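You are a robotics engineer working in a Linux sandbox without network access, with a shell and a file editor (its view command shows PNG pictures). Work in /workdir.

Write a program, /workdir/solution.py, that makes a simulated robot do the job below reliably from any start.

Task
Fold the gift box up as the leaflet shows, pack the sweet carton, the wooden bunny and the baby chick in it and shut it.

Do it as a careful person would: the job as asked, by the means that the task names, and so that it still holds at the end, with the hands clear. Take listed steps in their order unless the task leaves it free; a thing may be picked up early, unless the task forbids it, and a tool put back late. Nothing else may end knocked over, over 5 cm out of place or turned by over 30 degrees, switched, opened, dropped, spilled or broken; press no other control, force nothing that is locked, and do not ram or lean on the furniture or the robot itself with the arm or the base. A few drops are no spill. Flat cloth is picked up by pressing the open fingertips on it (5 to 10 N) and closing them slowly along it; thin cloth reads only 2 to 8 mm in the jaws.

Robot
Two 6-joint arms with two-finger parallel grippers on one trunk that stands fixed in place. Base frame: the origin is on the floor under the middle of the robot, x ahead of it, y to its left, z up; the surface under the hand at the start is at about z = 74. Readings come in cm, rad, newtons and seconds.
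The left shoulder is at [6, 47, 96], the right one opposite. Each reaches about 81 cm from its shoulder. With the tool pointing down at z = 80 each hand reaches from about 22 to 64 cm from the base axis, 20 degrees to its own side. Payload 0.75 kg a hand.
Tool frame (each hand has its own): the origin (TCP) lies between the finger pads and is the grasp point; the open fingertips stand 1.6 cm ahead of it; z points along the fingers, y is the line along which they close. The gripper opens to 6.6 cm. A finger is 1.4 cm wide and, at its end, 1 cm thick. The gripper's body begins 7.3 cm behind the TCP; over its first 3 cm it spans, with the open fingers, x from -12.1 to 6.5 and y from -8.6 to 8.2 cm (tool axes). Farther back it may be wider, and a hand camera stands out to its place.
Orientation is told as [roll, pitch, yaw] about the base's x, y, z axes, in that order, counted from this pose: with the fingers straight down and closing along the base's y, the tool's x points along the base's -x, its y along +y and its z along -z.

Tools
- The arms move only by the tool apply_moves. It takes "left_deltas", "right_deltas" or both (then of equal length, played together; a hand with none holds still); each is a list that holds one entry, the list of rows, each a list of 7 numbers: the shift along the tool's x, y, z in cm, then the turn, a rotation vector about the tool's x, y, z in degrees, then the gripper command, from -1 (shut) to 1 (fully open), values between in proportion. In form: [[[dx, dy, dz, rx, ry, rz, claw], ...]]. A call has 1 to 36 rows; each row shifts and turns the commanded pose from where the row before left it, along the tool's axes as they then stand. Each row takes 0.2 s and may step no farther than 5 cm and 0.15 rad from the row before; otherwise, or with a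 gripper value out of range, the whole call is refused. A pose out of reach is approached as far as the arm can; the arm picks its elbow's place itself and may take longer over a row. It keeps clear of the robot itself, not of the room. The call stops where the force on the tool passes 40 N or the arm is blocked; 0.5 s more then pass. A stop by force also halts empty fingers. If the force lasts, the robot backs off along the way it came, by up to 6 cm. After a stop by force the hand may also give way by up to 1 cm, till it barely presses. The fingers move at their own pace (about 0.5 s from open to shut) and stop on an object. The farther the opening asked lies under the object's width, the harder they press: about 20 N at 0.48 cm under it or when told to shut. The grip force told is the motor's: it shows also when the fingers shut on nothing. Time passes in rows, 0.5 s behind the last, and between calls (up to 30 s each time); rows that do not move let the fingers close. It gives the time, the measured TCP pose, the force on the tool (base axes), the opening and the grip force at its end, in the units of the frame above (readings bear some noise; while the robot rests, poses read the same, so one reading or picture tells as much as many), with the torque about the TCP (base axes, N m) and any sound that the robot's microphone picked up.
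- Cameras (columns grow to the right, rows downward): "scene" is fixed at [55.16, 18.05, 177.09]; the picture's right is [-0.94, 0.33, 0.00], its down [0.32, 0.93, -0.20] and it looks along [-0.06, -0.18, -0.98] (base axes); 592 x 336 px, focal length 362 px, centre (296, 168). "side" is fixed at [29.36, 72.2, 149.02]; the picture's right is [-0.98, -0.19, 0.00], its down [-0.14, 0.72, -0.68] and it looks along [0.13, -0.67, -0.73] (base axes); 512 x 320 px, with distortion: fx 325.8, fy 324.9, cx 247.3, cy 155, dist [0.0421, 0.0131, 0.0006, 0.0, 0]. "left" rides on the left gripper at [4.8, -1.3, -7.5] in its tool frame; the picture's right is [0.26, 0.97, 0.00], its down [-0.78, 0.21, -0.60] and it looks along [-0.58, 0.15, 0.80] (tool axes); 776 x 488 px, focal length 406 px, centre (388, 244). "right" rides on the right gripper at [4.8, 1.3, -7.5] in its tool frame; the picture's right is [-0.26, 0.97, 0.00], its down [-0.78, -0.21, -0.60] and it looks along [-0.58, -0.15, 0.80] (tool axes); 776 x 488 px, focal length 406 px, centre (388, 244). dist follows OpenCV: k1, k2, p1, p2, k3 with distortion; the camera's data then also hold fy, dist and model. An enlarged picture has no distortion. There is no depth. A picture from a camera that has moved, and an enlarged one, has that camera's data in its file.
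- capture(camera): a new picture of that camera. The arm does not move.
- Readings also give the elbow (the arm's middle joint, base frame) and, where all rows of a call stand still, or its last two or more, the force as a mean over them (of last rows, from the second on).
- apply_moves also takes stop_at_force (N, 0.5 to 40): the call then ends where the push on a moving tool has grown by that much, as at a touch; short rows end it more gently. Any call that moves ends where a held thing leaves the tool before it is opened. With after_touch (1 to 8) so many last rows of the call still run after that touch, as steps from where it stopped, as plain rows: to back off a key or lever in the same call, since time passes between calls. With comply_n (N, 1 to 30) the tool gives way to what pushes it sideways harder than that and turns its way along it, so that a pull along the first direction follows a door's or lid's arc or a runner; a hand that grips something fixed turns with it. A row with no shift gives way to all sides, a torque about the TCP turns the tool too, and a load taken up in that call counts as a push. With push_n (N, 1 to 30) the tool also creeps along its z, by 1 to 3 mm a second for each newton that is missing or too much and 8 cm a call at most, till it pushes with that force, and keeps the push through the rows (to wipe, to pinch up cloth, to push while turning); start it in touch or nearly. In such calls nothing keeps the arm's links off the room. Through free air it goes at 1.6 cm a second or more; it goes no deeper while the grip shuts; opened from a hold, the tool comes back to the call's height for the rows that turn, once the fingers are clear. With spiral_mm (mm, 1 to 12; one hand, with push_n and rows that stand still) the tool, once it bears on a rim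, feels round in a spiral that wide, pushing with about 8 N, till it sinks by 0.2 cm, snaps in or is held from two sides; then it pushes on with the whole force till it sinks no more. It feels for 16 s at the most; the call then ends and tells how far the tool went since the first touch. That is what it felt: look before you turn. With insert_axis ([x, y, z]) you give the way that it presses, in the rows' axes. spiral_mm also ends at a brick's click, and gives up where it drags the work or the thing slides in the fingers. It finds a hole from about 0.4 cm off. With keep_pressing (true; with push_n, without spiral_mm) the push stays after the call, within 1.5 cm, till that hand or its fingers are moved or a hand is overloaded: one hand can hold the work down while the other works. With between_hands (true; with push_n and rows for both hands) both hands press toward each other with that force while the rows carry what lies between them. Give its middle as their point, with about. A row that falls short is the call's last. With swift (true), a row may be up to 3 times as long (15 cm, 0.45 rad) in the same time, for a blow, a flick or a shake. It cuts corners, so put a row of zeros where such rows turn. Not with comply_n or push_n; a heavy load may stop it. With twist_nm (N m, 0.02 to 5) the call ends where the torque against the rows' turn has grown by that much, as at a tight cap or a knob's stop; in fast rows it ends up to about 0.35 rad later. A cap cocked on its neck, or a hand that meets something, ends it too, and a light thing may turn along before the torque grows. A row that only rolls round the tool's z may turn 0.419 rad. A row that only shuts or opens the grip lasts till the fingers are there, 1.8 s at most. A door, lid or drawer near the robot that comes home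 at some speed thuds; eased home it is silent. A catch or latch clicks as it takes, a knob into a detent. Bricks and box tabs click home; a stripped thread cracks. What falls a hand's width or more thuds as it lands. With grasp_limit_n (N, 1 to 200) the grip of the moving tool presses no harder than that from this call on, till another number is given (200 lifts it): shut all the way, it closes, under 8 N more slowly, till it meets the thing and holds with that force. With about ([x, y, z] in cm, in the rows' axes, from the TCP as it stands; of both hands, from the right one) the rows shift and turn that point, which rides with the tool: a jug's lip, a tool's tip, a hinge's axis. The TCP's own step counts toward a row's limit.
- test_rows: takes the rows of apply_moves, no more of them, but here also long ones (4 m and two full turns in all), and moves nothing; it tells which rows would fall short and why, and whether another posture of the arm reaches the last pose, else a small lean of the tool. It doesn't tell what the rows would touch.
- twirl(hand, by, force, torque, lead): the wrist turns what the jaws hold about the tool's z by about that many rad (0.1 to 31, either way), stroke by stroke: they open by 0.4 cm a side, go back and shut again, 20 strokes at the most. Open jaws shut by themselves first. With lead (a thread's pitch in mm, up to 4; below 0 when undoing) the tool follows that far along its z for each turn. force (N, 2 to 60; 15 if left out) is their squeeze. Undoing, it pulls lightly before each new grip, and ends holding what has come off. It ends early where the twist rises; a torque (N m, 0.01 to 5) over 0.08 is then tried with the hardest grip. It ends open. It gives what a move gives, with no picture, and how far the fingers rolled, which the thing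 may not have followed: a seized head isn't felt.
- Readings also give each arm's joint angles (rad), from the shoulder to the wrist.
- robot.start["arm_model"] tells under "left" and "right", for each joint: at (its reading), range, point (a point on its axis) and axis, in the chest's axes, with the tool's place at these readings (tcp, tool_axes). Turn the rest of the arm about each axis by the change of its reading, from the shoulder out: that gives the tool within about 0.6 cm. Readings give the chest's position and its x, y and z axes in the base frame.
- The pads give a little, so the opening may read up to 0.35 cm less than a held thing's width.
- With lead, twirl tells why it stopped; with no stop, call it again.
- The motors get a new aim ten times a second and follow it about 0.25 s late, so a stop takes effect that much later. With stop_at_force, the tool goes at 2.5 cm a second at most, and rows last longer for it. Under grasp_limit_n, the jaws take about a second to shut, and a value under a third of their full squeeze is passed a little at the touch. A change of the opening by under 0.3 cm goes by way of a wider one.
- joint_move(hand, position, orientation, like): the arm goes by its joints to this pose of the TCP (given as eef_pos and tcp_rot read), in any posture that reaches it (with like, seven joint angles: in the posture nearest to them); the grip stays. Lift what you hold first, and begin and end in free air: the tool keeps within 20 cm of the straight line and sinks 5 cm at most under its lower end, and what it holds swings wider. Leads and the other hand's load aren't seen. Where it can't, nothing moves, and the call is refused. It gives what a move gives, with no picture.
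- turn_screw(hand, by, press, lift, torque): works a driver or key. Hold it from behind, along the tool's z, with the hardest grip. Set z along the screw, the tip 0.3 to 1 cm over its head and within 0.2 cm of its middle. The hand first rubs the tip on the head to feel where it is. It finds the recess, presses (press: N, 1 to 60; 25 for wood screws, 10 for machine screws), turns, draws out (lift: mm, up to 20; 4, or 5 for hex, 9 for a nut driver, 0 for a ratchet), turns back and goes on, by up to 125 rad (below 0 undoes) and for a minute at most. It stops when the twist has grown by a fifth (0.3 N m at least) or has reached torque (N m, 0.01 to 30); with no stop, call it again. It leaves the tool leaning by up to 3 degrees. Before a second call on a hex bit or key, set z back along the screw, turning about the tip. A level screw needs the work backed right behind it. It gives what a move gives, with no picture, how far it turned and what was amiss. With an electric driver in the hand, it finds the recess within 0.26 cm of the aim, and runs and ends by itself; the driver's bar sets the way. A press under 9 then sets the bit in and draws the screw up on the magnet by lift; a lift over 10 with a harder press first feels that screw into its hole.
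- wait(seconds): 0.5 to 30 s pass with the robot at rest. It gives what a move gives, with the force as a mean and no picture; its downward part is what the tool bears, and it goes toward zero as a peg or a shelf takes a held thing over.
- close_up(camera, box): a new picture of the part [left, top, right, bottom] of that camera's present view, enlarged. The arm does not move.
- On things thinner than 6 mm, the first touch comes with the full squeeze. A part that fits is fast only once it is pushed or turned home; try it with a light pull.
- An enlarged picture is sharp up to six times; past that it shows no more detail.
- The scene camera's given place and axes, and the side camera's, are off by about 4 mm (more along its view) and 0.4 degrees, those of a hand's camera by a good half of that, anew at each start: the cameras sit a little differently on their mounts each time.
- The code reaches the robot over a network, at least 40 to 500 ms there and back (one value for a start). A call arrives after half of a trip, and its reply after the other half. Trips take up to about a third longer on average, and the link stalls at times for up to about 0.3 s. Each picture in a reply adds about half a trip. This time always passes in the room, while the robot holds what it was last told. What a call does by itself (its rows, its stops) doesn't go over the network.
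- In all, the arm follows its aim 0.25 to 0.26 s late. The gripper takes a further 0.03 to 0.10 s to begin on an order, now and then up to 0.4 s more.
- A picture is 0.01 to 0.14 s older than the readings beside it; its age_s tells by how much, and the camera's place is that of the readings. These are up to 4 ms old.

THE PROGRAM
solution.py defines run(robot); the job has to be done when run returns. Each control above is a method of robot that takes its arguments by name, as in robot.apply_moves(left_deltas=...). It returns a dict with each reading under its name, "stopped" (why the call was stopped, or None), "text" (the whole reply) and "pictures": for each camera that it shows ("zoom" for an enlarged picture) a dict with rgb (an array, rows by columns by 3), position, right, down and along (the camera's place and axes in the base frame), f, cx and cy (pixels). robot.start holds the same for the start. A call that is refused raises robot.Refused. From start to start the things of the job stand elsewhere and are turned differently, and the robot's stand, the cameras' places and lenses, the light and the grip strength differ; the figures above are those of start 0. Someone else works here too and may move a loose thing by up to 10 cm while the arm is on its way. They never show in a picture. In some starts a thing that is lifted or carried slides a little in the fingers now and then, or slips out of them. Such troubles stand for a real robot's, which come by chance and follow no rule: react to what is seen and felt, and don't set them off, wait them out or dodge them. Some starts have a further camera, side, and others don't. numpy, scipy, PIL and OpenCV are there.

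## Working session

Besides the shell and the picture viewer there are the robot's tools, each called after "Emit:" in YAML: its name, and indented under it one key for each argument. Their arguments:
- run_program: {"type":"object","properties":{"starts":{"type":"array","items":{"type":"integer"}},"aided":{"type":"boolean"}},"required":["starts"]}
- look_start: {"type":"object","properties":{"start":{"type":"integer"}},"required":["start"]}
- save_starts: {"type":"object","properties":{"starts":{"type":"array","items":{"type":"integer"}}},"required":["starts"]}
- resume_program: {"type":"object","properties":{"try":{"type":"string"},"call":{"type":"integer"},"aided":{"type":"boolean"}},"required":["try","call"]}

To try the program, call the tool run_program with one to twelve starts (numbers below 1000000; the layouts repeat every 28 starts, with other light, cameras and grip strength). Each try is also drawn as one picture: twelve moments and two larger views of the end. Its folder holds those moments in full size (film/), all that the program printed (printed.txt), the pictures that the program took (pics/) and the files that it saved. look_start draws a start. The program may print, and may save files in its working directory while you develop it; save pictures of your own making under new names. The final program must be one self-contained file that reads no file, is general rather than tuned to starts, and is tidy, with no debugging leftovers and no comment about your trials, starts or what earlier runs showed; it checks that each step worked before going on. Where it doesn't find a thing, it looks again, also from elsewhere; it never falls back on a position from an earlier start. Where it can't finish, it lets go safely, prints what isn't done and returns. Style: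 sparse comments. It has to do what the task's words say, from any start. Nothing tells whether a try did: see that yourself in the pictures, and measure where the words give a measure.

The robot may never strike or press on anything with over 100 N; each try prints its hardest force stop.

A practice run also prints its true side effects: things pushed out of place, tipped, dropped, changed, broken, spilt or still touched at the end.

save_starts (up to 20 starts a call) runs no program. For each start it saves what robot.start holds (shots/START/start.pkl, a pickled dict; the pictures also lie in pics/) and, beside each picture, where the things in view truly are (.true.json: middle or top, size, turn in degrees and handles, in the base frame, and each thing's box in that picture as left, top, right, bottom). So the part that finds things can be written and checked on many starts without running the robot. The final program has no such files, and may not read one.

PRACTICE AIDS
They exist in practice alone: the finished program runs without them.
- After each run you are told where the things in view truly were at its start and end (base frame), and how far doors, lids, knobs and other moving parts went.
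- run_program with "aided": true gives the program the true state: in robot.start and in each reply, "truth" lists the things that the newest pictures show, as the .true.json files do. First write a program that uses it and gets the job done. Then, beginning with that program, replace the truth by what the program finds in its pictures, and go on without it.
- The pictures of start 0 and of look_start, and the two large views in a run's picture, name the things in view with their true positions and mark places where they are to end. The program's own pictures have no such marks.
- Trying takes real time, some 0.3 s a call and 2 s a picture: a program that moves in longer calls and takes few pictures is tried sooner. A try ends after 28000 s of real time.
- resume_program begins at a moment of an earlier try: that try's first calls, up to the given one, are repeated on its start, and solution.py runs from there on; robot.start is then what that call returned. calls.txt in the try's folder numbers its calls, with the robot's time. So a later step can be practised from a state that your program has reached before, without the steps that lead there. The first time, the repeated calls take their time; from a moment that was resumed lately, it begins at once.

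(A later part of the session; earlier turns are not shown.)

View /workdir/v/end087.png

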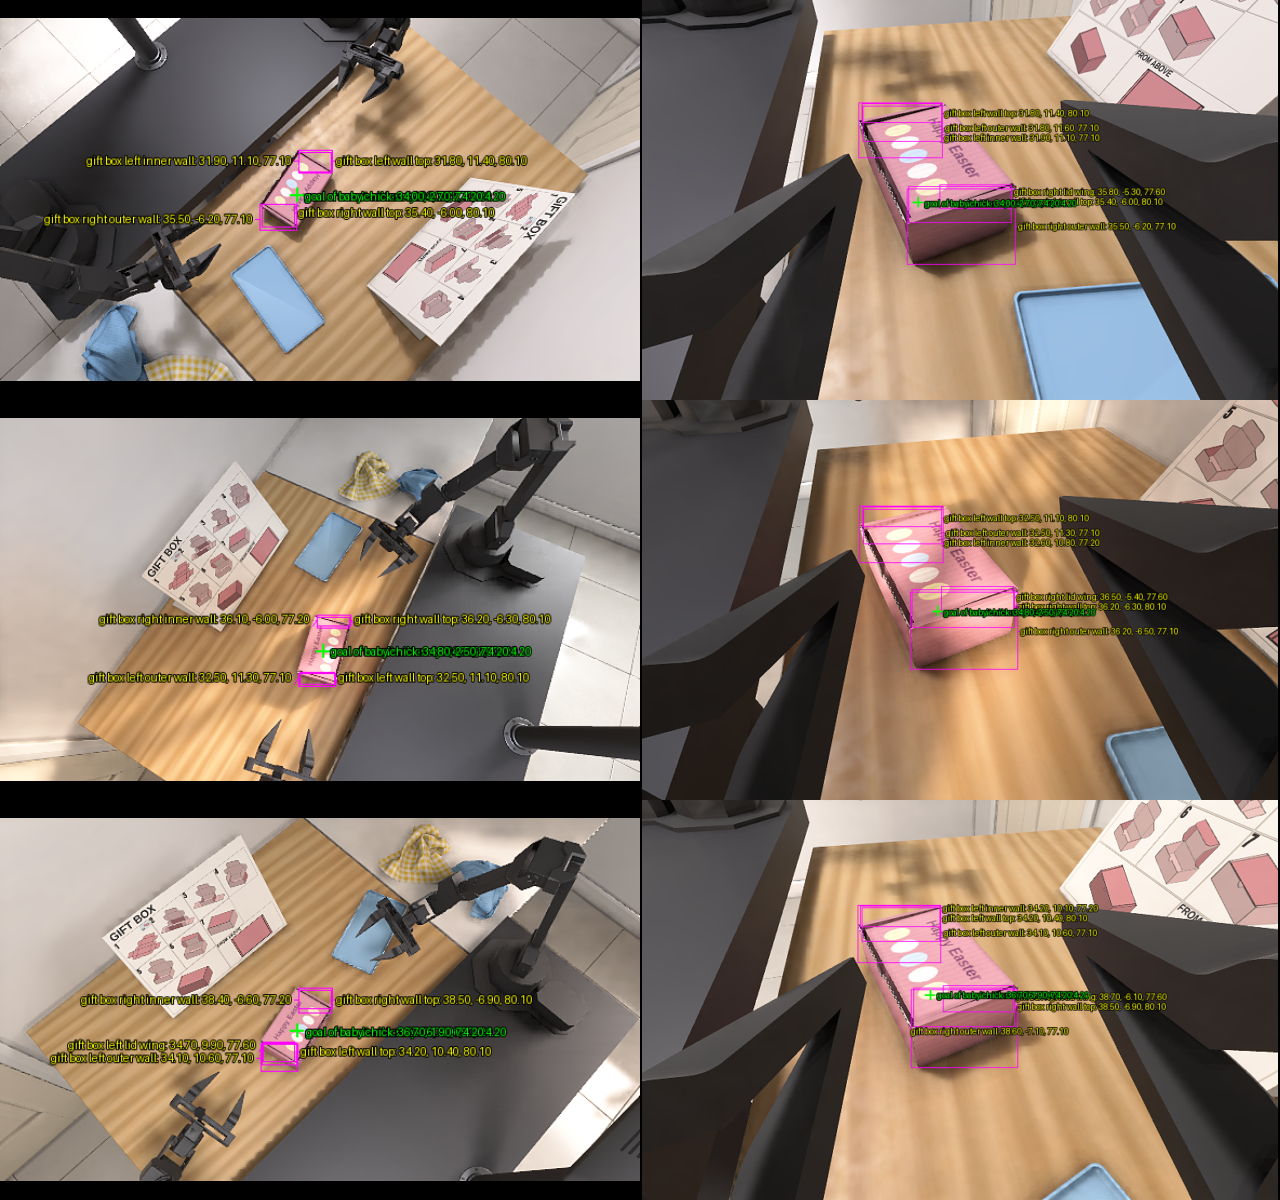

